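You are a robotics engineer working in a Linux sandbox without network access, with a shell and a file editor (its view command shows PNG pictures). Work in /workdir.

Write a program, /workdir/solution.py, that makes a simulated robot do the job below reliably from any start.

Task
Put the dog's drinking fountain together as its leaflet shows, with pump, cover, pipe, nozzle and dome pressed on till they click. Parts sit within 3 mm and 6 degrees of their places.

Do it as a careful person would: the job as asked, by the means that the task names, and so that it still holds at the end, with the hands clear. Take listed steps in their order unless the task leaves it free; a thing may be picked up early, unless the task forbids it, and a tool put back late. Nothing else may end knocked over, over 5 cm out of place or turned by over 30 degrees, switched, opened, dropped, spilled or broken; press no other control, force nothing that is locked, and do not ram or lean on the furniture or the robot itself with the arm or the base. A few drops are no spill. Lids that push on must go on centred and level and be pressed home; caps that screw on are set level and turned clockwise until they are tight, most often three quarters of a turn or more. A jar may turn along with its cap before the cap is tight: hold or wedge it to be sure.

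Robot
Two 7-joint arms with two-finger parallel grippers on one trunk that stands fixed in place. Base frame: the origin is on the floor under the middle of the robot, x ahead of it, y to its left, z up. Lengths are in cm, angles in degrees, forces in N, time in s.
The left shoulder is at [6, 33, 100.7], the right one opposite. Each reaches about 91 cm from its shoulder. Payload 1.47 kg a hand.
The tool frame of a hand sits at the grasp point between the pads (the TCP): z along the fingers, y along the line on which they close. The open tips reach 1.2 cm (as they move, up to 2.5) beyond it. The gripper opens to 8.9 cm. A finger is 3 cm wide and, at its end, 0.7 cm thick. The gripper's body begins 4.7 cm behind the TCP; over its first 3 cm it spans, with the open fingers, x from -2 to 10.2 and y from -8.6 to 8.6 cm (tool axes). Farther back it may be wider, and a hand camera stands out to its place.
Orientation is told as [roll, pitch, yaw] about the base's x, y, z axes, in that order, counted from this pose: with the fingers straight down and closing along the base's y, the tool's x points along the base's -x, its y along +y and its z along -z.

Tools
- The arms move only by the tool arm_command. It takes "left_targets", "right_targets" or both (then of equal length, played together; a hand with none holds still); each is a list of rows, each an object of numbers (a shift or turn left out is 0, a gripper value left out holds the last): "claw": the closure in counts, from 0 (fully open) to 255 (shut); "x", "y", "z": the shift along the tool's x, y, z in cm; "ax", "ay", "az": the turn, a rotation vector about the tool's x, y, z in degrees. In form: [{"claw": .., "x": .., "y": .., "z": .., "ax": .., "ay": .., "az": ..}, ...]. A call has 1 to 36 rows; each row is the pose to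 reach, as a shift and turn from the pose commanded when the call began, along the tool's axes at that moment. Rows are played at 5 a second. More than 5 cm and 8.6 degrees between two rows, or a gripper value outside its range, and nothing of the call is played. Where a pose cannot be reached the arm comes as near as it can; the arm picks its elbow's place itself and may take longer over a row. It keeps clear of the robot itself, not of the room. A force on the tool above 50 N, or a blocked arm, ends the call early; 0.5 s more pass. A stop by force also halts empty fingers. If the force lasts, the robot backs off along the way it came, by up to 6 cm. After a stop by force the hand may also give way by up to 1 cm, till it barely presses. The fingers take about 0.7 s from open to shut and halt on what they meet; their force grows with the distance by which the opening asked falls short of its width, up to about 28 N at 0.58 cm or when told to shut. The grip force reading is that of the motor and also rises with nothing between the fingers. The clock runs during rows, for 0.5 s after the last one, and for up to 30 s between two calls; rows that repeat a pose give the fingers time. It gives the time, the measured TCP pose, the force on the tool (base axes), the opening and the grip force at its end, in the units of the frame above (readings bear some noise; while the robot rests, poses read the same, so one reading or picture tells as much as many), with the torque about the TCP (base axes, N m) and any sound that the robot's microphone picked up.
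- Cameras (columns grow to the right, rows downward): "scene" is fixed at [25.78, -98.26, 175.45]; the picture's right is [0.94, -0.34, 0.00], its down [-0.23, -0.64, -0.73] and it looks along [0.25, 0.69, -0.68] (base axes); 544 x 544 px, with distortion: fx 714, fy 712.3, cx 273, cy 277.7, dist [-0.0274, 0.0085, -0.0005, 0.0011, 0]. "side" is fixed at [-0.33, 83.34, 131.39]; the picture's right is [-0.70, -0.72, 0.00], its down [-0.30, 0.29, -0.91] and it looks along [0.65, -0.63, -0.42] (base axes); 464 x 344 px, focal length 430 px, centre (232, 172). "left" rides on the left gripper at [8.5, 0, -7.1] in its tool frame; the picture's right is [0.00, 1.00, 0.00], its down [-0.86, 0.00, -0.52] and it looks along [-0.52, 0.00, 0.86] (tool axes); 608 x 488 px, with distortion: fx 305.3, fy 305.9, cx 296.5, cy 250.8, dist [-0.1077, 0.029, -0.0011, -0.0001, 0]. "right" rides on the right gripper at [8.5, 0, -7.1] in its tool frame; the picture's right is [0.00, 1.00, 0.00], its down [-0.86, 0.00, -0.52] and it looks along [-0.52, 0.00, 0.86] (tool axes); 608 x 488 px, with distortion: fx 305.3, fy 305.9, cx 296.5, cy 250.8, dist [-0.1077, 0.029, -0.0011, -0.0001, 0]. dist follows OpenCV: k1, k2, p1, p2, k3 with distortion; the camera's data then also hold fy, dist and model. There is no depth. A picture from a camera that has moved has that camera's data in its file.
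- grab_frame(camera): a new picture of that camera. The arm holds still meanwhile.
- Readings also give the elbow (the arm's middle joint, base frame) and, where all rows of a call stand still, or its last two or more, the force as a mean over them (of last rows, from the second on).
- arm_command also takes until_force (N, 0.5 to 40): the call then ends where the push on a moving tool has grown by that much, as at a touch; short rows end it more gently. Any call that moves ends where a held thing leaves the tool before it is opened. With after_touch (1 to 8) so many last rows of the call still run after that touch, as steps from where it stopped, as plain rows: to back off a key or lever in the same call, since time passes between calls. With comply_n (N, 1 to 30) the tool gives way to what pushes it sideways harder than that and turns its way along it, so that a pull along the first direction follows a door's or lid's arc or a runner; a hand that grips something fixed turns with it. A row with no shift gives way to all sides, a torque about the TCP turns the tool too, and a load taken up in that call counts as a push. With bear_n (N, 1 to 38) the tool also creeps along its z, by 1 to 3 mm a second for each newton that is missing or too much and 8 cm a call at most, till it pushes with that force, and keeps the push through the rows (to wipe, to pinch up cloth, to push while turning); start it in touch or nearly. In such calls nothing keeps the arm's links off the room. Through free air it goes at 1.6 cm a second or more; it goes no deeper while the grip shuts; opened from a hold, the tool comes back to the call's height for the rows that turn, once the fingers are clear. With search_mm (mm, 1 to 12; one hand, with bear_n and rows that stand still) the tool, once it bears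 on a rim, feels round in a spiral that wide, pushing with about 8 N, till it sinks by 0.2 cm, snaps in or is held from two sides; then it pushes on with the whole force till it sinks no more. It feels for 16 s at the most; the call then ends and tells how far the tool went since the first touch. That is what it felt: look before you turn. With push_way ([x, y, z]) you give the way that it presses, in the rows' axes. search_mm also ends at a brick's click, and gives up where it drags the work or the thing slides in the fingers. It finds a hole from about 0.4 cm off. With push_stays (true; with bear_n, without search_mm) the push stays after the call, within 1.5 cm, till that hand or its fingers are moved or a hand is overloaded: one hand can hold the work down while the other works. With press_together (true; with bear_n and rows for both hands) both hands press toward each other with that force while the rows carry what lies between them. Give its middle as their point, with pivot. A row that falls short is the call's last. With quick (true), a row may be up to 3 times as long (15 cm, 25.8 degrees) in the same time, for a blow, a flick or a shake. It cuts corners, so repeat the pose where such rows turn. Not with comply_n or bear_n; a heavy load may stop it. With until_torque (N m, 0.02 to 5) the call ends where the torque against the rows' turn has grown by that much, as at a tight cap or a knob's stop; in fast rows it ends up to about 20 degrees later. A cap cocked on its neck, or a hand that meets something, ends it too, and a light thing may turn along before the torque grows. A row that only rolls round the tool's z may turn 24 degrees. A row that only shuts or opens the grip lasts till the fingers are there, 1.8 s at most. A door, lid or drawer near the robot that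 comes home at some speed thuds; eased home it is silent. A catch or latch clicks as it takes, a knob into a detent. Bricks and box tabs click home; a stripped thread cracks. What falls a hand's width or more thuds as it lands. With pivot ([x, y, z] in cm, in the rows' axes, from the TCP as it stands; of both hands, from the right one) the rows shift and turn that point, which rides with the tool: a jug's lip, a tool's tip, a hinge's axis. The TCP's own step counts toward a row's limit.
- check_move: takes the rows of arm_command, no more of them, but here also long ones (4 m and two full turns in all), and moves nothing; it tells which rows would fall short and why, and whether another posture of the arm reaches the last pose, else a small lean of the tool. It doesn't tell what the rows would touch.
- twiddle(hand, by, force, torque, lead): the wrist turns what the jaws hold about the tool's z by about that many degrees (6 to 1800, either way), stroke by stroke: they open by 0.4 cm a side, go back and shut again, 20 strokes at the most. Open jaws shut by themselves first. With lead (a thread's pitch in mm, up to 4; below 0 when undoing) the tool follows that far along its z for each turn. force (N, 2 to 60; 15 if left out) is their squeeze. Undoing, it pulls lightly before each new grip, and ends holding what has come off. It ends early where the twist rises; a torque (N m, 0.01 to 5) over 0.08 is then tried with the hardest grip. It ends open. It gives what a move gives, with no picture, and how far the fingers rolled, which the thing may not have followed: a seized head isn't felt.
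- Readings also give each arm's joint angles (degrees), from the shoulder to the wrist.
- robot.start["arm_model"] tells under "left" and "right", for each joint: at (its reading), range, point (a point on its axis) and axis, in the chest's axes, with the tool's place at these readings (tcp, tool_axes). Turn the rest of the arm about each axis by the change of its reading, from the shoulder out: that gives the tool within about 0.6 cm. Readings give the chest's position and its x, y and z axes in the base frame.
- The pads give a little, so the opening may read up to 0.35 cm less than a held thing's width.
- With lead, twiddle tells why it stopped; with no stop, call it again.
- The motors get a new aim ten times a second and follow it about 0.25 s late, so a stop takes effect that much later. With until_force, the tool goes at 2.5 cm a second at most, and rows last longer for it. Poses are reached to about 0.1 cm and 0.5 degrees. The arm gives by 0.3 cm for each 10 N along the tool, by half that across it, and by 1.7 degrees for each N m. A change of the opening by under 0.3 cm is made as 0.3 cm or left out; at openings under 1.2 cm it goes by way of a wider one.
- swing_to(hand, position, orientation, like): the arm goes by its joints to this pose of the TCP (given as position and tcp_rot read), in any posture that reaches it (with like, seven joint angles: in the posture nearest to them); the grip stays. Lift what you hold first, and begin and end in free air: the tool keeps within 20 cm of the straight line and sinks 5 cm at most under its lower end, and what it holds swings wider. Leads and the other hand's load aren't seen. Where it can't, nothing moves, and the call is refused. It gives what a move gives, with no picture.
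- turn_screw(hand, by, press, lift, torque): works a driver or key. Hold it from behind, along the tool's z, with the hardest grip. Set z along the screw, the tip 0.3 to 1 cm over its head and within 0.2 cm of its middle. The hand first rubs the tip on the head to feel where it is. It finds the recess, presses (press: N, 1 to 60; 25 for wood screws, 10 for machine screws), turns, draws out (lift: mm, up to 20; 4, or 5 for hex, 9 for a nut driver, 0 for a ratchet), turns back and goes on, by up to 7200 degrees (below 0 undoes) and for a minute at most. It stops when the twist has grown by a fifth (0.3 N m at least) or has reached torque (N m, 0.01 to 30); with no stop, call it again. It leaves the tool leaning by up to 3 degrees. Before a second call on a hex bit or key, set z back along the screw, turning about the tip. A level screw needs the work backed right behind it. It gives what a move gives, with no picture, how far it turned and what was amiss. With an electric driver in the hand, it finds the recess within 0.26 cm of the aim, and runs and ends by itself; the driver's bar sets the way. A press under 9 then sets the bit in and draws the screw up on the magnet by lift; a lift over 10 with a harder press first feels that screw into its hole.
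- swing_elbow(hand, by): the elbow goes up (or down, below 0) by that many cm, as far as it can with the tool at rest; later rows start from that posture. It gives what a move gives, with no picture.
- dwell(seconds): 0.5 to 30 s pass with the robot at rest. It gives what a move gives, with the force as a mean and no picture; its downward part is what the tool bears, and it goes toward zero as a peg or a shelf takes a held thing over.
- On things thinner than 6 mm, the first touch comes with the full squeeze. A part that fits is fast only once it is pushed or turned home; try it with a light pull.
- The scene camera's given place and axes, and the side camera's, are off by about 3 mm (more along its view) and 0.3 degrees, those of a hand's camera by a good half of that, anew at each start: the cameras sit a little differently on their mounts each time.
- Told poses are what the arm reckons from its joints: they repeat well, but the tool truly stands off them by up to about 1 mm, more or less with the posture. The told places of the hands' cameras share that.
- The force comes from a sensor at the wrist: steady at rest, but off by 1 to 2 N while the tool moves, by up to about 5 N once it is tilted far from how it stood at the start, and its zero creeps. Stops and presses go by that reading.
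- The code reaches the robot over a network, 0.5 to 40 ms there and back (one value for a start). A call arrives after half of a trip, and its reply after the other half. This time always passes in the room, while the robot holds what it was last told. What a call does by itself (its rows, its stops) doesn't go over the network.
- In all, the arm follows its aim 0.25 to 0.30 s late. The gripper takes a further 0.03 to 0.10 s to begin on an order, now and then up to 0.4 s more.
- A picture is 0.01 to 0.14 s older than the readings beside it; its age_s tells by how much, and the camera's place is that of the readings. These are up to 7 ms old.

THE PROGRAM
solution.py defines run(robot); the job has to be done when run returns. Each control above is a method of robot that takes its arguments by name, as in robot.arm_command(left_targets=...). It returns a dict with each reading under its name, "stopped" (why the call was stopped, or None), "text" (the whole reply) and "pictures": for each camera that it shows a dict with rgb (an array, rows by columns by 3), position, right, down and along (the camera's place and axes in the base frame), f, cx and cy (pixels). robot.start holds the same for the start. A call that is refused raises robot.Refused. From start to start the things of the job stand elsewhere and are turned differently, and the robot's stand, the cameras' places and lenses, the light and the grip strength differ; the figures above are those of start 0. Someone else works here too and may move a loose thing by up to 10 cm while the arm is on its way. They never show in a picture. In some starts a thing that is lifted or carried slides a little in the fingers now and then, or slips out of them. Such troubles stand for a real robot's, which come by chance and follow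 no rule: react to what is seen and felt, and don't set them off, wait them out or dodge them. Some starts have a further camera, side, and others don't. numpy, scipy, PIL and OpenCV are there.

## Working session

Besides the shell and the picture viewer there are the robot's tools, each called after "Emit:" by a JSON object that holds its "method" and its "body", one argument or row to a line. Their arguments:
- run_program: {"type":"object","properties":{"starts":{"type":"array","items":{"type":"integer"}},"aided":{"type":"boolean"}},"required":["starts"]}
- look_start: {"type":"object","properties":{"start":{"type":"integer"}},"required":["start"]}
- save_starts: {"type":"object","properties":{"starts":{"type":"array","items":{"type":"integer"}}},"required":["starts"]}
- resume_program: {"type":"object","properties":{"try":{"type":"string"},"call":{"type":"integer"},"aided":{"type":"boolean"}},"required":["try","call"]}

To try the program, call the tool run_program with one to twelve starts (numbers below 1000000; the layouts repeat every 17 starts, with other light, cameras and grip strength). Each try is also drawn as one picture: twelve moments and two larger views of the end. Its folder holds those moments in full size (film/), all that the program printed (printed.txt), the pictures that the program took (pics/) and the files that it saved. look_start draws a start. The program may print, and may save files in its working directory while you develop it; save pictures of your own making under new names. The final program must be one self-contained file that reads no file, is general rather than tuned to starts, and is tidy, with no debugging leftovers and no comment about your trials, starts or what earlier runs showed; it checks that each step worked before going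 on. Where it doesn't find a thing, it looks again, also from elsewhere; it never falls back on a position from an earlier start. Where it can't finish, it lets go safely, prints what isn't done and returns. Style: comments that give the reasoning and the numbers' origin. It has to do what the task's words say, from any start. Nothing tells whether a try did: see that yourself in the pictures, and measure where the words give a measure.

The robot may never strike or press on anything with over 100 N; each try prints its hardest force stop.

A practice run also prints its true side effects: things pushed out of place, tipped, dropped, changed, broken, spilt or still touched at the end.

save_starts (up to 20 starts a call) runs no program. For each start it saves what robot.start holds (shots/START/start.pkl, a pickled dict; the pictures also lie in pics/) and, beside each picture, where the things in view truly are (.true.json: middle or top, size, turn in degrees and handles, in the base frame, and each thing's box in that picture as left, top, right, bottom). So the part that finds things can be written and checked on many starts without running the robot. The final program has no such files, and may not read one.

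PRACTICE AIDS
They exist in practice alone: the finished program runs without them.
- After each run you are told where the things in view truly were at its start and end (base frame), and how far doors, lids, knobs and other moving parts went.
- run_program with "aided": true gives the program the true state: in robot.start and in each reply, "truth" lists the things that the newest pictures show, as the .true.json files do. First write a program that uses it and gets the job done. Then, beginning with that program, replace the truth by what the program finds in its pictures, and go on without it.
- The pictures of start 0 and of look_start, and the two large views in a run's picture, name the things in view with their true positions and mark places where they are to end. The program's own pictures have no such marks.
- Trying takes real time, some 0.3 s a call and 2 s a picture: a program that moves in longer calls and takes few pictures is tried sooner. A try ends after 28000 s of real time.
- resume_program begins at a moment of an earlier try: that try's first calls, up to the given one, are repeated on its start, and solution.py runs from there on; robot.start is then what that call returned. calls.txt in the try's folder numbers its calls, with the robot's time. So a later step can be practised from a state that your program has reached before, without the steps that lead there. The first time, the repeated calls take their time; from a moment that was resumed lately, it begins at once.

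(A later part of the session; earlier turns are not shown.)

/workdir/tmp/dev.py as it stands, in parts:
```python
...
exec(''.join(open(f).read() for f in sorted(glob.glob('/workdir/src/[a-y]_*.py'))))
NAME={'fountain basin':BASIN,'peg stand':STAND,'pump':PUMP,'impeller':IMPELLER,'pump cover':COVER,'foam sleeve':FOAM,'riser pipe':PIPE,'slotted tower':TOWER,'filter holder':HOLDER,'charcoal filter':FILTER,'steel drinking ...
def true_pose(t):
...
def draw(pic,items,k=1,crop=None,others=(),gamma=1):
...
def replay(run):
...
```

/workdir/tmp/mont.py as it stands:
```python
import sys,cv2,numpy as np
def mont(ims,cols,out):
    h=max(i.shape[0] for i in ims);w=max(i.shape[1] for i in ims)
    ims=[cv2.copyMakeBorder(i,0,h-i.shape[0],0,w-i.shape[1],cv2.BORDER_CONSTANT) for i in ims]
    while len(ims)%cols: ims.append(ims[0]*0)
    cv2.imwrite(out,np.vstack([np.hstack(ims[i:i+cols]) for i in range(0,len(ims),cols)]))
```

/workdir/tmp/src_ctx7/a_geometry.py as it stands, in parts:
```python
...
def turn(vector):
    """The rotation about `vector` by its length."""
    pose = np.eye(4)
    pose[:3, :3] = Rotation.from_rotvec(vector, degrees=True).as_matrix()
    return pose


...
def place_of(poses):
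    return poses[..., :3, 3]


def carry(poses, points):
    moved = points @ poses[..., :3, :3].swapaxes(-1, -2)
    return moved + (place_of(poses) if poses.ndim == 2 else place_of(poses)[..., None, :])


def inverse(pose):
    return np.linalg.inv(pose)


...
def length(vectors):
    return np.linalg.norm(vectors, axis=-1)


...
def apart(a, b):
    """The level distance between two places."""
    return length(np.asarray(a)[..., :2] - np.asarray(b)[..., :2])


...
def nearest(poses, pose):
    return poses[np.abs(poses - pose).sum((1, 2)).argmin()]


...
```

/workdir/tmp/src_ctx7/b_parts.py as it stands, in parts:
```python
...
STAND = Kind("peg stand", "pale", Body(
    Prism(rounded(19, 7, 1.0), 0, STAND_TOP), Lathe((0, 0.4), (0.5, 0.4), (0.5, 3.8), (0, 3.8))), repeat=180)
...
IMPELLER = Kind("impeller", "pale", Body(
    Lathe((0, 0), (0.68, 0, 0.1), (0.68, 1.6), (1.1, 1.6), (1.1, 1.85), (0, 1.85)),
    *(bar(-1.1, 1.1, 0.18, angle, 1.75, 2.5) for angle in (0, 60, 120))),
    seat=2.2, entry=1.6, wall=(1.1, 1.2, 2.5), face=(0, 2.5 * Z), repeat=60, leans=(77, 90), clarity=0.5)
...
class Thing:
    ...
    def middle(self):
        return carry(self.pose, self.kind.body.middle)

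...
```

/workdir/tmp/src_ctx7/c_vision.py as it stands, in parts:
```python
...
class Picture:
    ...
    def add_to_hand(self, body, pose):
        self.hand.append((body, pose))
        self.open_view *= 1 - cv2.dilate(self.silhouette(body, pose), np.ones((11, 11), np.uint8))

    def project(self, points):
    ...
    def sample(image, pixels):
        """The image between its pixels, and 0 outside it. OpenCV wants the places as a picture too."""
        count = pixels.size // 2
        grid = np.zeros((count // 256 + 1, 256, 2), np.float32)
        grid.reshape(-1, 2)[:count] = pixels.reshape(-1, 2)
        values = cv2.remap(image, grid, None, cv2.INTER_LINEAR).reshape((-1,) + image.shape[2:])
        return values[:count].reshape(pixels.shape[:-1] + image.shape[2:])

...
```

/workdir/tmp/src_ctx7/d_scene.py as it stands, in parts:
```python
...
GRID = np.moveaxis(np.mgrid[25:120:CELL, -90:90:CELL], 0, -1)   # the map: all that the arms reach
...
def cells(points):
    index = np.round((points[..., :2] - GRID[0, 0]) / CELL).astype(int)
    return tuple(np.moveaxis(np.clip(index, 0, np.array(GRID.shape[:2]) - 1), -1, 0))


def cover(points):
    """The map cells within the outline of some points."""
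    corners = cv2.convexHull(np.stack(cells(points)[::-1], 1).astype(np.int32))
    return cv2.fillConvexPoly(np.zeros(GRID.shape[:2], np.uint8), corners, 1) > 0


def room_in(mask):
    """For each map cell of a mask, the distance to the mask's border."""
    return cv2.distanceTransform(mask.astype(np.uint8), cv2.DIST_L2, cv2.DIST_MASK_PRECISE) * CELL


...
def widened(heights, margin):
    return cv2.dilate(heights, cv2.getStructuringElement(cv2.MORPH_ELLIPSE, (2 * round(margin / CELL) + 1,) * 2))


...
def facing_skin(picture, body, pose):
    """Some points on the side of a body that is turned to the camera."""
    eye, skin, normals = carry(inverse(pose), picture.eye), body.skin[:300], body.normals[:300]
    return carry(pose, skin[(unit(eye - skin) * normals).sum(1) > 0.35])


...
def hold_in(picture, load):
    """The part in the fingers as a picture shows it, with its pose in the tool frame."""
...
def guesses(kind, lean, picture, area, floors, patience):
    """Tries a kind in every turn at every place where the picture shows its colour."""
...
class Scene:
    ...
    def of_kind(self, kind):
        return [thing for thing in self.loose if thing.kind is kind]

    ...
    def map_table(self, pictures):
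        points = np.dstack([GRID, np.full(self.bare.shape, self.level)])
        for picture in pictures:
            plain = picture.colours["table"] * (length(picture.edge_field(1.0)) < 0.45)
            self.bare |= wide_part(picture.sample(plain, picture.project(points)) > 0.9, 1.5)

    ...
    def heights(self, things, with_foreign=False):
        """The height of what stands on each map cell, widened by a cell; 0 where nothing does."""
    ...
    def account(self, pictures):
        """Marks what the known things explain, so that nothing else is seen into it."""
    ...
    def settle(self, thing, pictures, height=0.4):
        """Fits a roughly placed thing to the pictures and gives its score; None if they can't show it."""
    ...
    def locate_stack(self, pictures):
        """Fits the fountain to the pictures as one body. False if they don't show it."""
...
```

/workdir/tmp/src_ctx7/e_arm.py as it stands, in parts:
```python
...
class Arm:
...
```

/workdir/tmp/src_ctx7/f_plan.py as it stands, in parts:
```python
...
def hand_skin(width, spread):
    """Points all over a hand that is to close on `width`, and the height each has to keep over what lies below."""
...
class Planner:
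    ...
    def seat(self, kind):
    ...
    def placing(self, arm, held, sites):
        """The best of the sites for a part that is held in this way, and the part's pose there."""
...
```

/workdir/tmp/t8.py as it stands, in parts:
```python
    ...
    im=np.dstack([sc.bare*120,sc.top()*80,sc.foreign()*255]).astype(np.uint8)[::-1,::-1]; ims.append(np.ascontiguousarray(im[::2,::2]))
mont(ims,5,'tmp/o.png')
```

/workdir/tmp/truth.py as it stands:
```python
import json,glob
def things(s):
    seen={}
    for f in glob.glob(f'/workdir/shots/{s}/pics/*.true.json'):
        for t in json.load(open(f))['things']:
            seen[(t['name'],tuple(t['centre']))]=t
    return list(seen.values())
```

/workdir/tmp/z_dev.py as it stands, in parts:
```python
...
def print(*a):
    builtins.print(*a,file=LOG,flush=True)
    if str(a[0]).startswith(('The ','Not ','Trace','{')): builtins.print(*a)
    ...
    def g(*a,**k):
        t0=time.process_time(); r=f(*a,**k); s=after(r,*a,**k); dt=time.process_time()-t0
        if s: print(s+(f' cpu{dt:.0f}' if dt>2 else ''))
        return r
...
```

```bash
cd /workdir && cat > tmp/t40.py <<'EOF'
from dev import *
get=replay('022_start47')
ims=[]
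for n in (2,3,8,13,15,16):
    p,sc,load,T=get(n)
    t=[t for t in get.L[12]['truth'] if t['name']=='impeller'][0]
    P=true_pose(t)
    out=[]
    for name,pose in [('true',P)]+[('bel',th.pose) for th in get(13)[1].of_kind(IMPELLER)]:
        best=None
        for a in ((0,15,30,45) if name=='true' else (0,)):
            th=Thing(IMPELLER,pose@turn(Z*a)); s=sc.settle(th,[p],height=0 if name=='true' else .2)
            if best is None or (s or 0)>best[0]: best=(s or 0,th)
        out.append((name,round(best[0],2),best[1].middle))
    print(n,out)
    ims.append(draw(p,[],k=5,crop=(np.array(t['centre']),150)))
cv2.imwrite('tmp/o.png',np.vstack([np.hstack(ims[:3]),np.hstack(ims[3:])]))
EOF
python3 tmp/t40.py
```

```text
2 [('true', np.float64(0.4), array([47.3 , 16.31, 76.05])), ('bel', np.float64(0.14), array([47.08, 15.98, 75.88]))]
3 [('true', np.float64(0.57), array([47.22, 16.4 , 76.05])), ('bel', np.float64(0.26), array([47.3 , 15.89, 75.88]))]
8 [('true', np.float64(0.76), array([47.25, 16.36, 76.05])), ('bel', np.float64(0.52), array([47.19, 15.95, 75.86]))]
13 [('true', np.float64(0.92), array([47.2 , 16.32, 76.05])), ('bel', np.float64(0.32), array([47.13, 15.92, 75.85]))]
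15 [('true', np.float64(0.66), array([47.29, 16.34, 76.05])), ('bel', np.float64(0.29), array([47.28, 15.97, 75.82]))]
16 [('true', np.float64(0.85), array([47.41, 16.39, 76.05])), ('bel', np.float64(0.46), array([47.4 , 16.02, 75.87]))]
```

View /workdir/tmp/o.png

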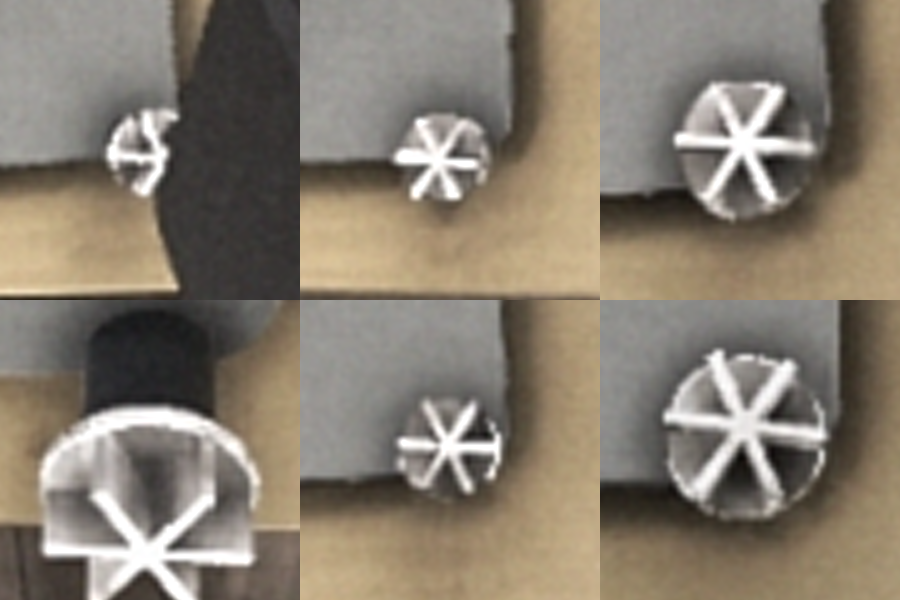

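```bash
cd /workdir && cat > tmp/t41.py <<'EOF'
from dev import *
get=replay('022_start47')
t=[t for t in get.L[12]['truth'] if t['name']=='impeller'][0]; c=np.array(t['centre'])
sc=get(8)[1]
pics=[get(n)[0] for n in range(1,9)]
sc.map_table(pics)
for th in sc.stack+sc.loose: sc.bare |= room_in(~cover(carry(th.pose, th.kind.body.corners))) < 1
print([ (th.kind.name,th.middle) for th in sc.loose if th.kind is STAND])
kind=IMPELLER
floors = widened(-widened(-sc.floors(), 1.0), 1.0 + kind.body.reach / 4)
print('floor',floors[cells(c)],sc.floors()[cells(c)])
for n in (3,8):
    p=pics[n-1]; sc.account([p])
    area=apart(GRID,c)<40
    for lean in (0,77):
        G=sorted(guesses(kind,lean,p,area,floors,6),key=lambda g:-g.score)
        print(n,lean,len(G),[(round(g.score,2),g.middle.round(1)) for g in G[:3]], [(k,round(g.score,2),g.middle.round(1)) for k,g in enumerate(G) if apart(g.middle,c)<1.5][:3])
    u,v=p.project(c).astype(int); r=25
    painted = p.colours[kind.colour] * p.spare
    solid = np.maximum(painted, 0.8 * (p.open_view - p.colours["table"]) * p.spare)
    cv2.imwrite('tmp/o.png',cv2.resize(np.hstack([m[v-r:v+r,u-r:u+r] for m in (p.colours['pale'],p.spare,solid)])*255,None,fx=5,fy=5,interpolation=0))
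    sk=facing_skin(p,kind.body,true_pose(t)); print('filled',p.sample(solid,p.project(sk[:30])).mean())
EOF
python3 tmp/t41.py
```

```text
[('peg stand', array([49.94, 24.64, 75.9 ]))]
floor 74.79997 74.79997
3 0 124 [(np.float64(0.14), array([42.5, 42.5, 75.2])), (np.float64(0.13), array([42.5, 42.5, 75.2])), (np.float64(0.12), array([42.5, 37. , 75.2]))] [(20, np.float64(0.07), array([48.5, 17. , 76. ])), (21, np.float64(0.07), array([48.5, 16. , 76. ])), (44, np.float64(0.05), array([48.5, 17. , 76. ]))]
3 77 597 [(np.float64(0.19), array([35.8,  7.8, 75. ])), (np.float64(0.17), array([36.5,  7.2, 75. ])), (np.float64(0.16), array([36. ,  7.8, 75. ]))] [(38, np.float64(0.11), array([47.5, 17.8, 75.8])), (39, np.float64(0.11), array([47.8, 17. , 75.8])), (60, np.float64(0.1), array([48. , 16.8, 75.8]))]
filled 0.3434896
8 0 119 [(np.float64(0.1), array([49.2, -4.8, 75.2])), (np.float64(0.09), array([49. , -4.8, 75.2])), (np.float64(0.08), array([40.5, 14.8, 75.2]))] [(5, np.float64(0.07), array([47.5, 16.5, 76. ])), (10, np.float64(0.06), array([48.5, 16.8, 76. ])), (26, np.float64(0.04), array([48.2, 17. , 76. ]))]
8 77 580 [(np.float64(0.19), array([47. , 24. , 75.8])), (np.float64(0.18), array([47. , 23.8, 75.8])), (np.float64(0.18), array([39.5, 14. , 75. ]))] [(4, np.float64(0.17), array([47. , 16.2, 75.8])), (12, np.float64(0.13), array([47.2, 16. , 75.8])), (13, np.float64(0.13), array([48. , 16.2, 75.8]))]
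filled 0.79186845[ WARN:0@5.350] global loadsave.cpp:1063 imwrite_ Unsupported depth image for selected encoder is fallbacked to CV_8U.
```

View /workdir/tmp/o.png

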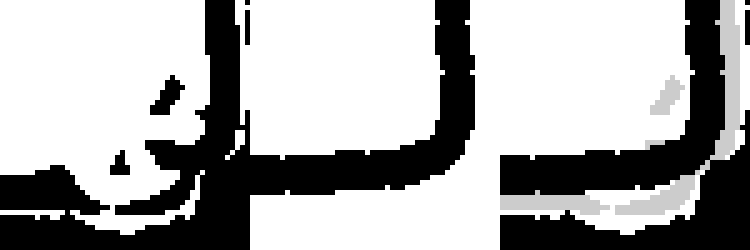

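```bash
cd /workdir && cat src/c_vision.py
```

```text
# ---------------------------------------------------------------------------------------------
# Pictures, and the fitting of a known shape to their edges.
# ---------------------------------------------------------------------------------------------

class Picture:
    """A hand camera's picture. `mount` corrects the camera's told place, in the tool frame."""

    def __init__(self, data, tool, opening, mount):
        self.tool, self.opening = tool, opening
        self.rgb = data["rgb"].astype(np.float32)
        self.eye = np.array(data["position"]) + tool[:3, :3] @ mount
        self.axes = np.array([data["right"], data["down"], data["along"]])
        self.focal = np.array([data["f"], data.get("fy", data["f"])])
        self.centre = np.array([data["cx"], data["cy"]])
        self.distortion = np.array(data.get("dist", np.zeros(5)), float)
        self.size = np.array(self.rgb.shape[1::-1])
        self.hand, self.open_view = [], np.ones(self.size[::-1], np.float32)
        for body, pose in hand_bodies(opening)[:-1]:
            self.add_to_hand(body, tool @ pose)
        # The camera squeezes bright tones; undone, a paint keeps its colour in light and in shade.
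        smooth = cv2.GaussianBlur(self.rgb, (0, 0), 0.8)
        self.linear = smooth / (1 - smooth / 400) + 10
        # The square root evens out the edges of black and of white parts.
        self.tones = cv2.GaussianBlur(np.sqrt(self.rgb + 4), (0, 0), 0.6)
        self.fields, self.colours = {}, {}
        self.spare = np.ones_like(self.open_view)   # 0 where a known thing accounts for the picture

    def add_to_hand(self, body, pose):
        self.hand.append((body, pose))
        self.open_view *= 1 - cv2.dilate(self.silhouette(body, pose), np.ones((11, 11), np.uint8))

    def project(self, points):
        seen = (points - self.eye) @ self.axes.T
        # Points far outside the view are kept outside it, where the lens model would fold them back.
        x, y = np.moveaxis(np.clip(seen[..., :2] / np.maximum(seen[..., 2:], 0.1), -1.6, 1.6), -1, 0)
        k1, k2, p1, p2, k3 = self.distortion
        r = x * x + y * y
        gain = 1 + r * (k1 + r * (k2 + r * k3))
        return np.stack([x * gain + 2 * p1 * x * y + p2 * (r + 2 * x * x),
                         y * gain + 2 * p2 * x * y + p1 * (r + 2 * y * y)], -1) * self.focal + self.centre

    def at_height(self, pixels, height):
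        """Where the sight lines of pixels come down to a height."""
        lens = np.array([[self.focal[0], 0, self.centre[0]], [0, self.focal[1], self.centre[1]], [0, 0, 1]])
        flat = cv2.undistortPoints(np.array(pixels, float).reshape(-1, 1, 2), lens, self.distortion)[:, 0]
        ways = np.c_[flat, np.ones(len(flat))] @ self.axes
        return self.eye + ways * (height - self.eye[2]) / np.minimum(ways[:, 2:], -0.05)

    @staticmethod
    def sample(image, pixels):
        """The image between its pixels, and 0 outside it. OpenCV wants the places as a picture too."""
        count = pixels.size // 2
        grid = np.zeros((count // 256 + 1, 256, 2), np.float32)
        grid.reshape(-1, 2)[:count] = pixels.reshape(-1, 2)
        values = cv2.remap(image, grid, None, cv2.INTER_LINEAR).reshape((-1,) + image.shape[2:])
        return values[:count].reshape(pixels.shape[:-1] + image.shape[2:])

    def shows(self, points, others=()):
        """Which points lie in the frame and are hidden neither by the hand nor by other bodies."""
        pixels = self.project(points)
        shown = ((pixels > 3) & (pixels < self.size - 4)).all(1)
        near_hand = self.sample(self.open_view, pixels) < 0.5
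        for bodies, doubtful in ((self.hand, near_hand), (others, True)):
            for body, pose in bodies:
                chosen, back = shown & doubtful, inverse(pose)
                shown[chosen] = ~body.hides(carry(back, points[chosen]), carry(back, self.eye))
        return shown

    def sort_colours(self, table_colour):
        """Marks each pixel's paint. Taken against the table's colour, light and camera drop out."""
        red, green, blue = np.moveaxis(np.log(self.linear / table_colour), 2, 0)
        light, red, blue = (red + green + blue) / 3, red - green, blue - green
        # The table is a warm beige, so white, grey and black things all come out bluish.
        grey = (red > -0.3) & (red < 0.02) & (blue > 0.085) & (blue < 0.48)
        self.colours = {name: mask * self.open_view for name, mask in {
            "table": (red > -0.07) & (red < 0.13) & (blue > -0.22) & (blue < 0.085) & (light > -1.6),
            "pale": grey & (light > -1.0) | (self.rgb > 240).all(2),
            "black": grey & (light < -0.8) | (light < -2.0),
            "blue": (red < -0.22) & (blue > 0.4),
            "teal": (red < -0.5) & (blue > 0.05) & (blue < 0.47),
            "green": (red < -0.3) & (blue < -0.15),
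            "yellow": (red > -0.1) & (red < 0.3) & (blue < -0.3),
            "orange": (red > 0.27) & (blue < -0.05)}.items()}

    def silhouette(self, body, pose):
        """The pixels that a body covers, with its hollows filled."""
        mask = np.zeros(self.size[::-1], np.uint8)
        for solid in body.solids:
            points = carry(pose, solid.ridges[:, 0])
            ahead = points[(points - self.eye) @ self.axes[2] > 2]
            if len(ahead):
                cv2.fillConvexPoly(mask, cv2.convexHull(self.project(ahead).round().astype(np.int32)), 1)
        return mask

    def edge_field(self, blur):
        """Edge strength (0 to 1) times the doubled edge direction, so that mere texture averages out."""
        if blur not in self.fields:
            du, dv = (cv2.Sobel(self.tones, -1, *order) / 8 for order in ((1, 0), (0, 1)))
            doubled = np.dstack([(du * du - dv * dv).sum(2), (2 * du * dv).sum(2)])
            strength = np.sqrt(length(doubled))
            # 0.35 a pixel is about three times the grain.
            doubled *= (1 / (strength * (strength + 0.35) + 1e-6))[..., None]
            self.fields[blur] = cv2.GaussianBlur(doubled, (0, 0), blur)
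        return self.fields[blur]


class Sight:
    """The edges of a body at a pose that one picture can show."""

    def __init__(self, picture, body, pose, others=()):
        self.picture = picture
        points, directions, contour = body.edges(carry(inverse(pose), picture.eye))
        in_sight = ~body.hides(points, carry(inverse(pose), picture.eye))
        shown = in_sight.copy()
        shown[in_sight] = picture.shows(carry(pose, points[in_sight]), others)
        self.share = shown.sum() / max(in_sight.sum(), 1)
        self.points, self.directions = points[shown], directions[shown]
        # A crease between two lit faces of one colour may show faintly or not at all.
        self.weights = np.where(contour[shown], 1.0, 0.5)

    def placed(self, pose):
        """The points, and for each the step in space that is one pixel across its edge."""
        points = carry(pose, self.points)
        ways = points - self.picture.eye
        across = unit(np.cross(self.directions @ pose[:3, :3].T, ways))
        pixels = self.picture.project(points)
        normals = (self.picture.project(points + 0.01 * across) - pixels) / 0.01
        return points, across / length(normals)[:, None], pixels, unit(normals)

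    def match(self, pose, shifts, blur):
        """For each shift of the body, how well the picture's spare edges run along its edges."""
        if len(self.points) == 0:
            return np.zeros(len(shifts))
        points, _, _, normals = self.placed(pose)
        u, v = normals.T
        pixels = self.picture.project(points + shifts[:, None])
        found = self.picture.sample(self.picture.edge_field(blur) * self.picture.spare[..., None], pixels)
        return (found * np.stack([u * u - v * v, 2 * u * v], 1)).sum(2) @ self.weights / self.weights.sum()

    def misses(self, pose, span):
        """For each point: how many pixels across lies the picture's edge, and how clear is it."""
        points, steps, pixels, normals = self.placed(pose)
        offsets = np.arange(-span - 1, span + 1.1, 0.5)
        tones = self.picture.sample(self.picture.tones, pixels[:, None] + offsets[:, None] * normals[:, None])
        slopes, offsets = length(tones[:, 2:] - tones[:, :-2]), offsets[1:-1]
        peaks = (slopes[:, 1:-1] >= slopes[:, :-2]) & (slopes[:, 1:-1] > slopes[:, 2:])
        best = 1 + np.argmax(peaks * np.sqrt(slopes[:, 1:-1]) * np.exp(-(offsets[1:-1] / span) ** 2), 1)
        rows = np.arange(len(best))
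        before, peak, after = (slopes[rows, best + k] for k in (-1, 0, 1))
        misses = offsets[best] + np.clip(0.25 * (after - before) / np.maximum(2 * peak - before - after, 1e-6), -1, 1)
        return points, steps, misses, self.weights * peaks[rows, best - 1] * peak ** 2 / (peak ** 2 + 0.5 ** 2)


def align(bodies, pictures, shifts, others=(), blur=1.5):
    """The one among many shifts that lays the bodies' edges best on those of the pictures."""
    sights = [(Sight(picture, *bodies[k], [*bodies[:k], *bodies[k + 1:], *others]), bodies[k][1])
              for picture in pictures for k in range(len(bodies))]
    scores = sum(sight.match(pose, shifts, blur) * len(sight.points) for sight, pose in sights)
    return shift(*shifts[np.argmax(scores - 1e-6 * length(shifts))])


def refine(bodies, pictures, freedom, others=(), spans=(5, 3, 2), axes=np.eye(3)):
    """The common motion that lays the bodies' edges on those of the pictures (Gauss-Newton).

    `freedom` is how far they are expected to be off: three shifts and three turns about `axes`.
    """
    motion, moved = np.eye(4), np.zeros(6)
    stiffness = 1 / np.maximum(freedom, 1e-3) ** 2
    for span in spans:
        placed = [(body, motion @ pose) for body, pose in bodies]
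        sights = [(Sight(picture, *placed[k], [*placed[:k], *placed[k + 1:], *others]), bodies[k][1])
                  for picture in pictures for k in range(len(bodies))]
        for _ in range(4):
            middle = carry(motion @ bodies[0][1], bodies[0][0].middle)
            normal, pull = np.diag(stiffness), -stiffness * moved
            for sight, pose in sights:
                if len(sight.points) < 8:
                    continue
                points, steps, misses, weights = sight.misses(motion @ pose, span)
                rates = steps / (steps * steps).sum(1, keepdims=True)
                rates = np.c_[rates @ axes, np.radians(np.cross(points - middle, rates)) @ axes]
                # Neighbouring points err alike: a sight counts as 100 measurements at most, of 1 pixel each.
                weights *= min(1, 100 / len(points)) / (1 + (2 * misses / span) ** 2) ** 2
                normal += rates.T * weights @ rates
                pull += rates.T * weights @ misses
            step = np.linalg.solve(normal, pull)
            moved += step
            motion = shift(*(middle + axes @ step[:3])) @ turn(axes @ step[3:]) @ shift(*-middle) @ motion
    return motion


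def table_colour(pictures, level):
    """The commonest colour of the level in front of the robot, as one camera renders it."""
    points = np.mgrid[45:85:0.7, -60:60:0.7, level:level + 1].reshape(3, -1).T
    samples = np.log(np.concatenate([p.sample(p.linear, p.project(points[p.shows(points)])) for p in pictures]))
    hues = samples - samples[:, 1:2]
    alike = np.ones(len(hues), bool)
    for _ in range(4):
        alike = length(hues - np.median(hues[alike], 0)) < 0.07
    return np.exp(np.median(hues[alike], 0) + np.median(samples[alike, 1]))


def mount_error(picture):
    """How far the camera sits from its told place, from where its picture shows the open pads."""
    pads, picture.hand = picture.hand[:2], picture.hand[2:]
    rough = align(pads, [picture], lattice(0.6, 0.08, X, Y, Z))
    fine = refine([(body, rough @ pose) for body, pose in pads], [picture], [0.3] * 3 + [0] * 3, spans=(3, 2))
    picture.hand = pads + picture.hand
    return -place_of(fine @ rough) @ picture.tool[:3, :3]
```

```bash
cd /workdir && grep -H "search.*none" runs/02[12]_start*/log.txt | sed 's/runs.//;s/.log.txt//' | awk '{print $1,$3,$4}' | sort | uniq -c | awk '{printf "%s; ",$0}' | tr -s ' '; echo; f(){ grep -v nudge runs/022_start$1/log.txt | cut -c1-190; }; f 50 | sed -n '/ROUTE nozzle/,$p' | grep -v "stack True" | head -60
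```

```text
 1 021_start26: impeller: none; 1 021_start5: impeller: none; 1 021_start5: nozzle: none; 1 021_start5: slotted tower:; 1 022_start34: impeller: none; 2 022_start34: steel plate:; 1 022_start35: impeller: none; 1 022_start37: impeller: none; 2 022_start38: impeller: none; 1 022_start38: nozzle: none; 1 022_start40: impeller: none; 2 022_start41: nozzle: none; 1 022_start42: impeller: none; 2 022_start42: pump cover:; 1 022_start42: riser pipe:; 1 022_start44: impeller: none; 2 022_start47: impeller: none; 1 022_start49: impeller: none; 1 022_start50: impeller: none; 
ROUTE nozzle left [51.54 30.02 77.04] tilt40 az36 -> seat cpu3
 pic48 left t550 [51.58 30.04 87.64] tilt40 az35 w8.8
  confirm nozzle True 0.89 [51.35 29.95 75.4 ] lean90 e[0.15 0.15 0.1 ] a0.4
   lower free=True off[-0.05 -0.07 -0.  ] q[-5. 37. -1. 95. 19. 85. 22.]
 pic49 left t555 [51.44 29.98 80.29] tilt40 az36 w4.12
  confirm nozzle True 0.81 [51.3  29.87 75.4 ] lean90 e[0.1  0.07 0.1 ] a0.3
   lower free=True off[0.03 0.09 0.01] q[-5. 41. -1. 95. 20. 81. 20.]
   grip 0.0 -> 2.59 27.7N F[-0.5 -0.6  0.8]
 pic50 left t564 [60.06 10.37 91.84] tilt50 az-18 w2.56
  hold 0.92 d[-0.07 -0.04 -0.04] r[0. 0. 0.] e[0.01 0.12 0.15] a1.1
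The nozzle: as it is held now, the hand has no room.
 pic51 left t570 [51.35 21.81 84.87] tilt40 az60 w2.56
  hold 0.85 d[0.01 0.06 0.01] r[0. 0. 0.] e[0.18 0.14 0.05] a86.0
   lower free=True off[-0.04 -0.04 -0.01] q[-28.  36.  30. 112.  20.  59.  47.]
   sink free=False off[-0.02  0.05  0.45]
 pic52 left t584 [56.7   8.88 97.21] tilt39 az0 w8.87
 pic53 left t586 [51.92 10.42 97.31] tilt39 az0 w8.87
ROUTE nozzle left [51.33 21.89 77.04] tilt40 az60 -> seat cpu4
 pic54 left t593 [51.35 21.93 87.41] tilt39 az60 w8.87
  confirm nozzle True 0.92 [51.45 21.69 75.4 ] lean90 e[0.15 0.09 0.1 ] a90.1
   lower free=True off[0.05 0.07 0.02] q[-12.  30.  12. 110.  31.  66.  41.]
 pic55 left t598 [51.59 21.9  80.31] tilt40 az60 w4.16
  confirm nozzle True 0.84 [51.46 21.67 75.4 ] lean90 e[0.16 0.07 0.1 ] a90.2
   lower free=True off[ 0.04 -0.01 -0.02] q[-11.  33.  12. 110.  32.  63.  39.]
   grip 0.0 -> 2.56 28.2N F[-0.1 -0.9 -0.3]
 pic56 left t607 [60.06 10.24 91.94] tilt50 az-18 w2.56
  hold 0.93 d[ 0.01 -0.08  0.01] r[0. 0. 0.] e[0.04 0.11 0.09] a0.8
The nozzle: as it is held now, the hand has no room.
 pic57 left t612 [51.42 21.99 84.94] tilt40 az60 w2.56
  hold 0.84 d[-0.05  0.13 -0.03] r[0. 0. 0.] e[0.08 0.01 0.06] a90.9
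   lower free=True off[-0.   -0.04  0.03] q[-15.  32.  15. 111.  29.  62.  41.]
   sink free=False off[-0.01 -0.04  0.5 ]
 pic58 left t625 [56.79  8.91 97.24] tilt39 az0 w8.84
 pic59 left t627 [51.89 10.37 97.2 ] tilt39 az-0 w8.84
ROUTE nozzle left [51.33 21.89 77.04] tilt40 az60 -> seat cpu4
 pic60 left t635 [51.36 21.88 87.44] tilt40 az60 w8.84
  confirm nozzle True 0.81 [50.8  22.06 75.4 ] lean90 e[0.1  0.16 0.1 ] a89.2
   lower free=True off[-0.1  -0.05 -0.03] q[ -1.  28.  -1. 111.  36.  69.  36.]
 pic61 left t641 [50.79 22.15 80.26] tilt40 az60 w4.12
  confirm nozzle True 0.85 [50.81 22.02 75.4 ] lean90 e[0.11 0.12 0.1 ] a89.0
   lower free=True off[ 0.07 -0.01  0.03] q[ -1.  32.  -0. 111.  37.  66.  34.]
   grip 0.0 -> 2.59 28.3N F[-0.5 -0.3  0.3]
 pic62 left t651 [60.18 10.38 91.96] tilt50 az-18 w2.59
  hold 0.89 d[ 0.01 -0.04  0.  ] r[-0.  0. -0.] e[0.   0.2  0.11] a0.2
The nozzle: as it is held now, the hand has no room.
 pic63 left t656 [51.35 21.85 84.96] tilt40 az60 w2.59
  hold 0.84 d[0.01 0.06 0.01] r[0. 0. 0.] e[0.09 0.1  0.06] a88.3
   lower free=True off[ 0.01 -0.01  0.  ] q[  4.  32.  -6. 110.  40.  68.  34.]
   sink free=False off[-0.02 -0.    0.5 ]
 pic64 left t669 [56.75  8.92 97.2 ] tilt39 az0 w8.8
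 pic65 left t670 [51.94 10.4  97.23] tilt39 az0 w8.8
ROUTE nozzle left [51.33 21.89 77.04] tilt40 az60 -> seat cpu3
 pic66 left t677 [51.42 21.87 87.44] tilt40 az60 w8.8
  confirm nozzle True 0.84 [50.55 22.19 75.4 ] lean90 e[0.15 0.09 0.1 ] a89.4
   lower free=True off[ 0.02 -0.05 -0.03] q[ 15.  29. -18. 111.  44.  73.  32.]
 pic67 left t682 [50.65 22.28 80.26] tilt40 az60 w4.12
  confirm nozzle True 0.85 [50.56 22.17 75.4 ] lean90 e[0.16 0.07 0.1 ] a89.5
   lower free=True off[-0.02  0.05 -0.02] q[ 14.  33. -17. 111.  46.  71.  29.]
   grip 0.0 -> 2.56 27.9N F[-0.2 -0.5  0.3]
 pic68 left t692 [60.25 10.42 91.92] tilt50 az-18 w2.56
```

```bash
cd /workdir && cat > tmp/t42.py <<'EOF'
from dev import *
class L: readings={}
def setup(run,n):
    get=replay(run); p,sc,load,T=get(n); sc.map_table([get(k)[0] for k in range(1,7)])
    for th in sc.stack+sc.loose: sc.bare |= room_in(~cover(carry(th.pose, th.kind.body.corners))) < 1
    arms=[Arm(L,s) for s in ('left','right')]
    return get,p,sc,load,arms,Planner(arms,sc)
if __name__=='__main__':
  for run,n in (('022_start50',50),('022_start50',56),('022_start50',62)):
    get,p,sc,load,arms,pl=setup(run,n)
    arm=arms[get.L[n-1]['side']=='right']
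    site,pose=pl.placing(arm,load.pose,[pl.seat(load.kind)])
    def sf(tool,site):
        skin,m=hand_skin(*site.fingers); P=carry(tool,skin); s=site.room.heights[cells(P)]+m-P[:,2]; k=s.argmax()
        return round(s[k],2),skin[k],P[k]-place_of(sc.stack[0].pose),site.room.heights[cells(P[k])]
    print('before',sf(pose@inverse(load.pose),site))
    l2=hold_in(p,load); p.add_to_hand(l2.kind.body,p.tool@l2.pose); sc.locate_stack([p]); site=pl.seat(load.kind); pose=nearest(site.poses,pose)
    print('after',sf(pose@inverse(l2.pose),site), inverse(l2.pose)[:3,3])
EOF
python3 tmp/t42.py; grep -B3 "no room" runs/02[12]_start{5,36,37}/log.txt 2>/dev/null | grep -E "hold|The" | cut -c1-150
```

```text
before (np.float64(0.22), array([-0.69, -1.87,  2.35]), array([ 0.27,  1.88, 12.33]), np.float64(86.45126342773438))
after (np.float64(0.58), array([-1.34, -1.87,  2.24]), array([-0.15,  1.98, 11.92]), np.float64(86.40123748779297)) [-1.61 -0.04  1.79]
before (np.float64(0.17), array([-0.69,  1.87,  2.35]), array([-0.83, -1.7 , 12.33]), np.float64(86.40122985839844))
after (np.float64(0.59), array([-1.19, -1.87,  2.32]), array([-0.03,  1.9 , 11.96]), np.float64(86.45116424560547)) [-1.63 -0.08  1.76]
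before (np.float64(0.17), array([-0.69,  1.87,  2.35]), array([-0.88, -1.68, 12.33]), np.float64(86.40115356445312))
after (np.float64(0.54), array([-1.19, -1.87,  2.32]), array([-0.07,  1.94, 11.96]), np.float64(86.40113067626953)) [-1.69 -0.04  1.76]
runs/021_start5/log.txt-  hold 0.56 d[-0.44 -0.03  0.16] r[ 0.29  0.28 -0.15] e[-0.03 -0.02 -0.21] a0.7 y-0.1
runs/021_start5/log.txt:The charcoal filter: as it is held now, the hand has no room.
runs/022_start36/log.txt-  hold 0.28 d[-0.09 -0.04 -0.39] r[ 0.13 25.16  0.13] e[-0.84  0.5  -0.69] a11.4 y-8.2
runs/022_start36/log.txt:The charcoal filter: as it is held now, the hand has no room.
runs/022_start37/log.txt-  hold 0.96 d[-0.01  0.05 -0.01] r[0. 0. 0.] e[-0.03 -0.01  0.12] a0.7
runs/022_start37/log.txt:The nozzle: as it is held now, the hand has no room.
```

```bash
cd /workdir && f(){ cut -c1-170 runs/022_start$1/log.txt; }; f 36 | sed -n '/ROUTE charcoal/,$p' | head -78
```

```text
ROUTE charcoal filter right [ 59.67 -34.59  76.55] tilt0 az79 -> [54.17 -0.28 74.03]
 pic39 right t422 [ 59.73 -34.56  87.38] tilt0 az79 w8.8
  confirm charcoal filter True 0.67 [ 59.18 -37.83  74.88] lean0 e[-0.02 -0.13 -0.02] a0.0 y-1.3
   lower free=True off[-0.02 -0.05  0.02] q[  1.  27.  -4. 112.   2.  41. -82.]
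 pic40 right t428 [ 59.67 -34.82  78.74] tilt0 az78 w6.28
  confirm charcoal filter True 0.65 [ 59.23 -37.8   74.88] lean0 e[ 0.03 -0.1  -0.02] a0.0 y-0.7
   lower free=True off[0.   0.02 0.05] q[  1.  30.  -3. 112.   2.  38. -82.]
   grip 0.0 -> 4.84 27.7N F[0.  0.  2.4]
 pic41 right t437 [55.5  -4.27 84.34] tilt0 az-30 w4.84
  hold 0.51 d[-0.01 -0.02 -0.07] r[0.73 1.61 0.47] e[-0.01 -0.03  0.05] a1.8 y-0.3
   lower free=True off[-0.1   0.07 -0.05] q[ 39.  36. -10. 101.  10.  46.  53.]
   sink free=False off[-0.05  0.05  0.69]
ROUTE charcoal filter left [50.14 -1.07 76.88] tilt0 az-30 -> seat
 pic42 left t456 [50.13 -1.11 87.25] tilt0 az-30 w8.88
  confirm charcoal filter True 0.51 [52.77 -2.7  74.88] lean0 e[ 0.07 -0.1  -0.02] a0.0 y-0.3
   lower free=True off[-0.02  0.01 -0.03] q[ 21.  32.  19. 107. -14.  43.  16.]
 pic43 left t462 [50.15 -0.99 78.69] tilt0 az-31 w6.28
  confirm charcoal filter True 0.48 [52.58 -2.57 74.88] lean0 e[-0.12  0.03 -0.02] a0.0 y-0.5
   lower free=True off[ 0.03 -0.01  0.06] q[ 21.  33.  18. 107. -15.  42.  17.]
   grip 0.0 -> 4.72 27.8N F[0.  0.4 0.3]
 pic44 left t469 [61.24 12.05 92.21] tilt0 az-45 w4.52
  hold 0.31 d[-0.05 -0.05  0.03] r[-0.65  0.03 -0.97] e[-0.33  0.28  0.05] a0.7 y-6.2
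  stack True 0.63 [70.5   6.62 77.15] e[-0.1   0.12  0.05] a0.0 top e[-0.1   0.12  0.03] a0.0 y0.6
   lower free=True off[-0.1   0.02 -0.04] q[ 13.  43.  16.  70. -12.  69. -13.]
 pic45 left t473 [66.27  6.71 88.91] tilt1 az-43 w4.52
  hold 0.37 d[ 0.02 -0.03  0.03] r[ 0.27 -1.27 -0.63] e[-0.34  0.31 -0.  ] a2.2 y-5.6
  stack True 0.62 [70.51  6.62 77.15] e[-0.09  0.12  0.05] a0.0 top e[-0.09  0.12  0.03] a0.0 y1.0
   sink free=False off[ 0.08 -0.05  0.15]
     nudge d[-0.03  0.05 -0.05] r0.2 F[ 0.  -0.4  3.8] c[-0.06  0.03 -0.4 ]
     nudge d[-0.03  0.05 -0.06] r0.2 F[-1.1  0.3  5.6] c[-0.08  0.03 -0.55]
     nudge d[-0.09  0.1   0.  ] r0.2 F[ 0.2 -0.5  0.6] c[-0.03  0.05 -0.06]
  INSERT True h1.33
   lower free=True off[-0.06  0.05 -0.08] q[ 15.  44.  14.  70. -11.  59.  -0.]
   sink free=False off[-0.02 -0.01  1.9 ]
     nudge d[ 0.03 -0.02 -0.01] r0.2 F[-0.3  0.2  2.7] c[-0.05  0.02 -0.33]
     nudge d[-0.06 -0.07 -0.01] r0.5 F[ 0.6 -0.3  4.7] c[-0.1   0.05 -0.49]
     nudge d[-0.01 -0.02  0.  ] r0.3 F[ 0.4 -0.9  6.1] c[-0.06  0.1  -0.61]
     nudge d[-0.02 -0.02  0.  ] r0.6 F[-0.1 -0.1  0.9] c[-0.01 -0.02  0.  ]
  FEEL 0.65 clicks=3 t492
   lower free=True off[ 0.07  0.05 -0.03] q[ 16.  44.  14.  70. -11.  58.  -0.]
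   sink free=False off[0.02 0.02 1.89]
     nudge d[-0.01  0.01  0.  ] r0.3 F[-0.5 -0.7  2.6] c[-0.05  0.02 -0.33]
     nudge d[-0.01  0.02  0.  ] r0.4 F[ 0.2 -0.3  4.7] c[-0.08  0.01 -0.49]
     nudge d[0. 0. 0.] r0.1 F[-0.4  0.   5.8] c[-0.08  0.   -0.61]
     nudge d[-0.06  0.11  0.  ] r0.0 F[-0.4  0.2 -0.8] c[-0.  0.  0.]
  FEEL 0.64 clicks=3 t501
   lower free=True off[ 0.    0.03 -0.01] q[ 16.  44.  14.  70. -10.  59.   0.]
   sink free=False off[0.03 0.01 1.88]
     nudge d[-0.06  0.    0.02] r0.3 F[ 1.  -0.1  2.8] c[-0.05  0.02 -0.33]
     nudge d[ 0.01 -0.06  0.  ] r0.1 F[-0.5  0.6  5.5] c[-0.01  0.03 -0.48]
     nudge d[ 0.01 -0.03  0.01] r0.4 F[0.5 0.2 0.6] c[ 0.01 -0.06  0.  ]
  FEEL 0.64 clicks=3 t508
The charcoal filter: its top is +0.6 cm off.
 pic46 left t513 [62.42  6.6  97.14] tilt39 az-0 w8.88
  stack True 0.71 [70.52  6.61 77.15] e[-0.08  0.11  0.05] a0.0 top e[-0.08  0.01  0.03] a0.0 y-0.2
 pic47 left t515 [60.87  3.85 97.08] tilt39 az-0 w8.88
ROUTE charcoal filter left [66.4   6.69 86.59] tilt0 az-42 -> seat
 pic48 left t518 [66.38  6.64 90.51] tilt0 az-42 w8.88
  confirm charcoal filter True 0.65 [68.88  4.5  84.45] lean6 e[-0.12  0.2   0.05] a14.7 y-4.1
The charcoal filter: it has to be taken in another way.
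 pic49 left t521 [62.38  6.63 97.16] tilt39 az-0 w8.88
  stack True 0.70 [70.56  6.59 77.15] e[-0.04  0.09  0.05] a0.0 top e[-0.04 -0.01  0.03] a0.0 y-0.3
 pic50 left t522 [58.21  6.68 97.19] tilt39 az-0 w8.88
ROUTE charcoal filter left [66.44  6.54 86.77] tilt6 az-41 -> seat
 pic51 left t527 [66.48  6.46 90.09] tilt6 az-41 w8.88
  confirm charcoal filter True 0.65 [68.81  4.45 84.45] lean11 e[-0.19  0.15  0.05] a15.8 y-5.1
The charcoal filter: it has to be taken in another way.
 pic52 left t530 [62.39  6.6  97.21] tilt39 az-0 w8.88
  stack True 0.71 [70.58  6.6  77.15] e[-0.02  0.1   0.05] a0.0 top e[-0.02  0.    0.03] a0.0 y-0.2
 pic53 left t531 [58.36  6.43 97.17] tilt39 az0 w8.88
ROUTE charcoal filter left [66.08  6.56 86.55] tilt15 az-44 -> seat
 pic54 left t534 [66.11  6.63 89.74] tilt15 az-44 w8.88
  confirm charcoal filter True 0.68 [68.8   4.47 84.58] lean17 e[-0.2   0.17  0.18] a16.9 y-5.3
   lower free=True off[-0.03 -0.03  0.05] q[ 24.  28.   2.  98. -20.  38.  -2.]
 pic55 left t537 [65.82  6.49 89.82] tilt21 az-44 w6.28
  confirm charcoal filter True 0.69 [68.86  4.37 84.62] lean18 e[-0.14  0.07  0.22] a18.1 y-3.0
   lower free=True off[ 0.02 -0.   -0.03] q[ 26.  30.   0.  99. -22.  33.   3.]
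   grip 0.0 -> 5.08 27.6N F[-2.1 -1.1  0.7]
```

```bash
cd /workdir && f(){ cut -c1-170 runs/022_start$1/log.txt; }; f 36 | sed -n '/ROUTE charcoal/,$p' | tail -n +79; cat > tmp/t43.py <<'EOF'
from dev import *
get=replay('022_start36'); ims=[]
for n in (43,44,45,46,55,56):
    p,sc,load,T=get(n)
    t=min([t for t in T if t['name']=='charcoal filter'],key=lambda t:length(np.array(t['centre'])-place_of(p.tool))); print(n,t,[ (x['centre'],x['yaw'],x['tilt']) for x in T if x['name']=='filter holder'])
    ims.append(cv2.resize(draw(p,[],k=1 if n!=46 else 3,gamma=.6,crop=(np.array(t['centre']),200)),(400,400)))
cv2.imwrite('tmp/o.png',np.vstack([np.hstack(ims[:3]),np.hstack(ims[3:])]))
EOF
python3 tmp/t43.py
```

```text
 pic56 left t547 [60.84 11.84 92.47] tilt8 az-42 w5.04
  hold 0.35 d[ 0.03 -0.04  0.03] r[-0.13 -0.01 -0.04] e[-0.32  0.03 -0.01] a9.2 y-4.9
  stack True 0.32 [70.55  6.65 77.15] e[-0.05  0.15  0.05] a0.0 top e[ 5.35 -4.65 -4.97] a16.0 y3.8
  !! t549 left heard=pop stopped=None [66.19  6.83 92.37] tilt8 az-42 w5.0
   lower free=True off[-0.02  0.1   0.03] q[ 16.  35.   8.  84.  -3.  54. -18.]
 pic57 left t551 [66.18  6.97 89.18] tilt8 az-42 w4.96
  hold 0.28 d[-0.09 -0.04 -0.39] r[ 0.13 25.16  0.13] e[-0.84  0.5  -0.69] a11.4 y-8.2
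  stack True 0.31 [70.86  6.35 77.15] e[-0.14  0.05  0.05] a0.0 top e[-0.34  0.55 -2.87] a34.0 y3.8
The charcoal filter: as it is held now, the hand has no room.
Not done: the charcoal filter could not be fitted.
 pic58 left t554 [50.3   7.71 89.28] tilt17 az-30 w4.88
  hold 0.31 d[ 0.04 -0.04 -0.05] r[1.08 0.75 0.37] e[-1.1   0.39 -0.24] a10.2 y-9.9
   lower free=True off[ 0.02 -0.02  0.04] q[23. 35.  8. 98. -4. 66.  3.]
   sink free=False off[ 0.1  -0.02  0.2 ]
{'arm_command': 1674.5, 'grab_frame': 83.5, 'check_move': 100.3} real 2180 cpu 96 mounts [array([-0.35,  0.18,  0.1 ]), array([-0.21,  0.17,  0.12])] level 74.03025373976
43 {'name': 'charcoal filter', 'centre': [52.7, -2.6, 74.9], 'size': [10.7, 5.1, 1.7], 'yaw': 150.0, 'tilt': 0, 'foot_top_z': [74.0, 75.7]} [([70.6, 6.5, 83.3], 137.0, 0)]
44 {'name': 'charcoal filter', 'centre': [63.7, 9.5, 90.1], 'size': [10.7, 5.1, 1.7], 'yaw': 142.0, 'tilt': 0, 'foot_top_z': [89.2, 90.9]} [([70.6, 6.5, 83.3], 137.0, 0)]
45 {'name': 'charcoal filter', 'centre': [68.9, 4.2, 86.8], 'size': [10.7, 5.1, 1.7], 'yaw': 144.0, 'tilt': 1, 'foot_top_z': [85.9, 87.7]} [([70.6, 6.5, 83.3], 137.0, 0)]
46 {'name': 'charcoal filter', 'centre': [69.0, 4.3, 84.4], 'size': [10.7, 5.1, 1.7], 'yaw': 143.0, 'tilt': 16, 'foot_top_z': [82.4, 86.5]} [([70.6, 6.6, 83.3], 138.0, 0)]
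55 {'name': 'charcoal filter', 'centre': [69.0, 4.3, 84.4], 'size': [10.7, 5.1, 1.7], 'yaw': 143.0, 'tilt': 16, 'foot_top_z': [82.4, 86.5]} [([70.6, 6.6, 83.3], 138.0, 0)]
56 {'name': 'charcoal filter', 'centre': [63.6, 9.5, 90.2], 'size': [10.7, 5.1, 1.7], 'yaw': 143.0, 'tilt': 9, 'foot_top_z': [88.5, 91.9]} [([65.2, 11.3, 88.3], 134.0, 16)]
```

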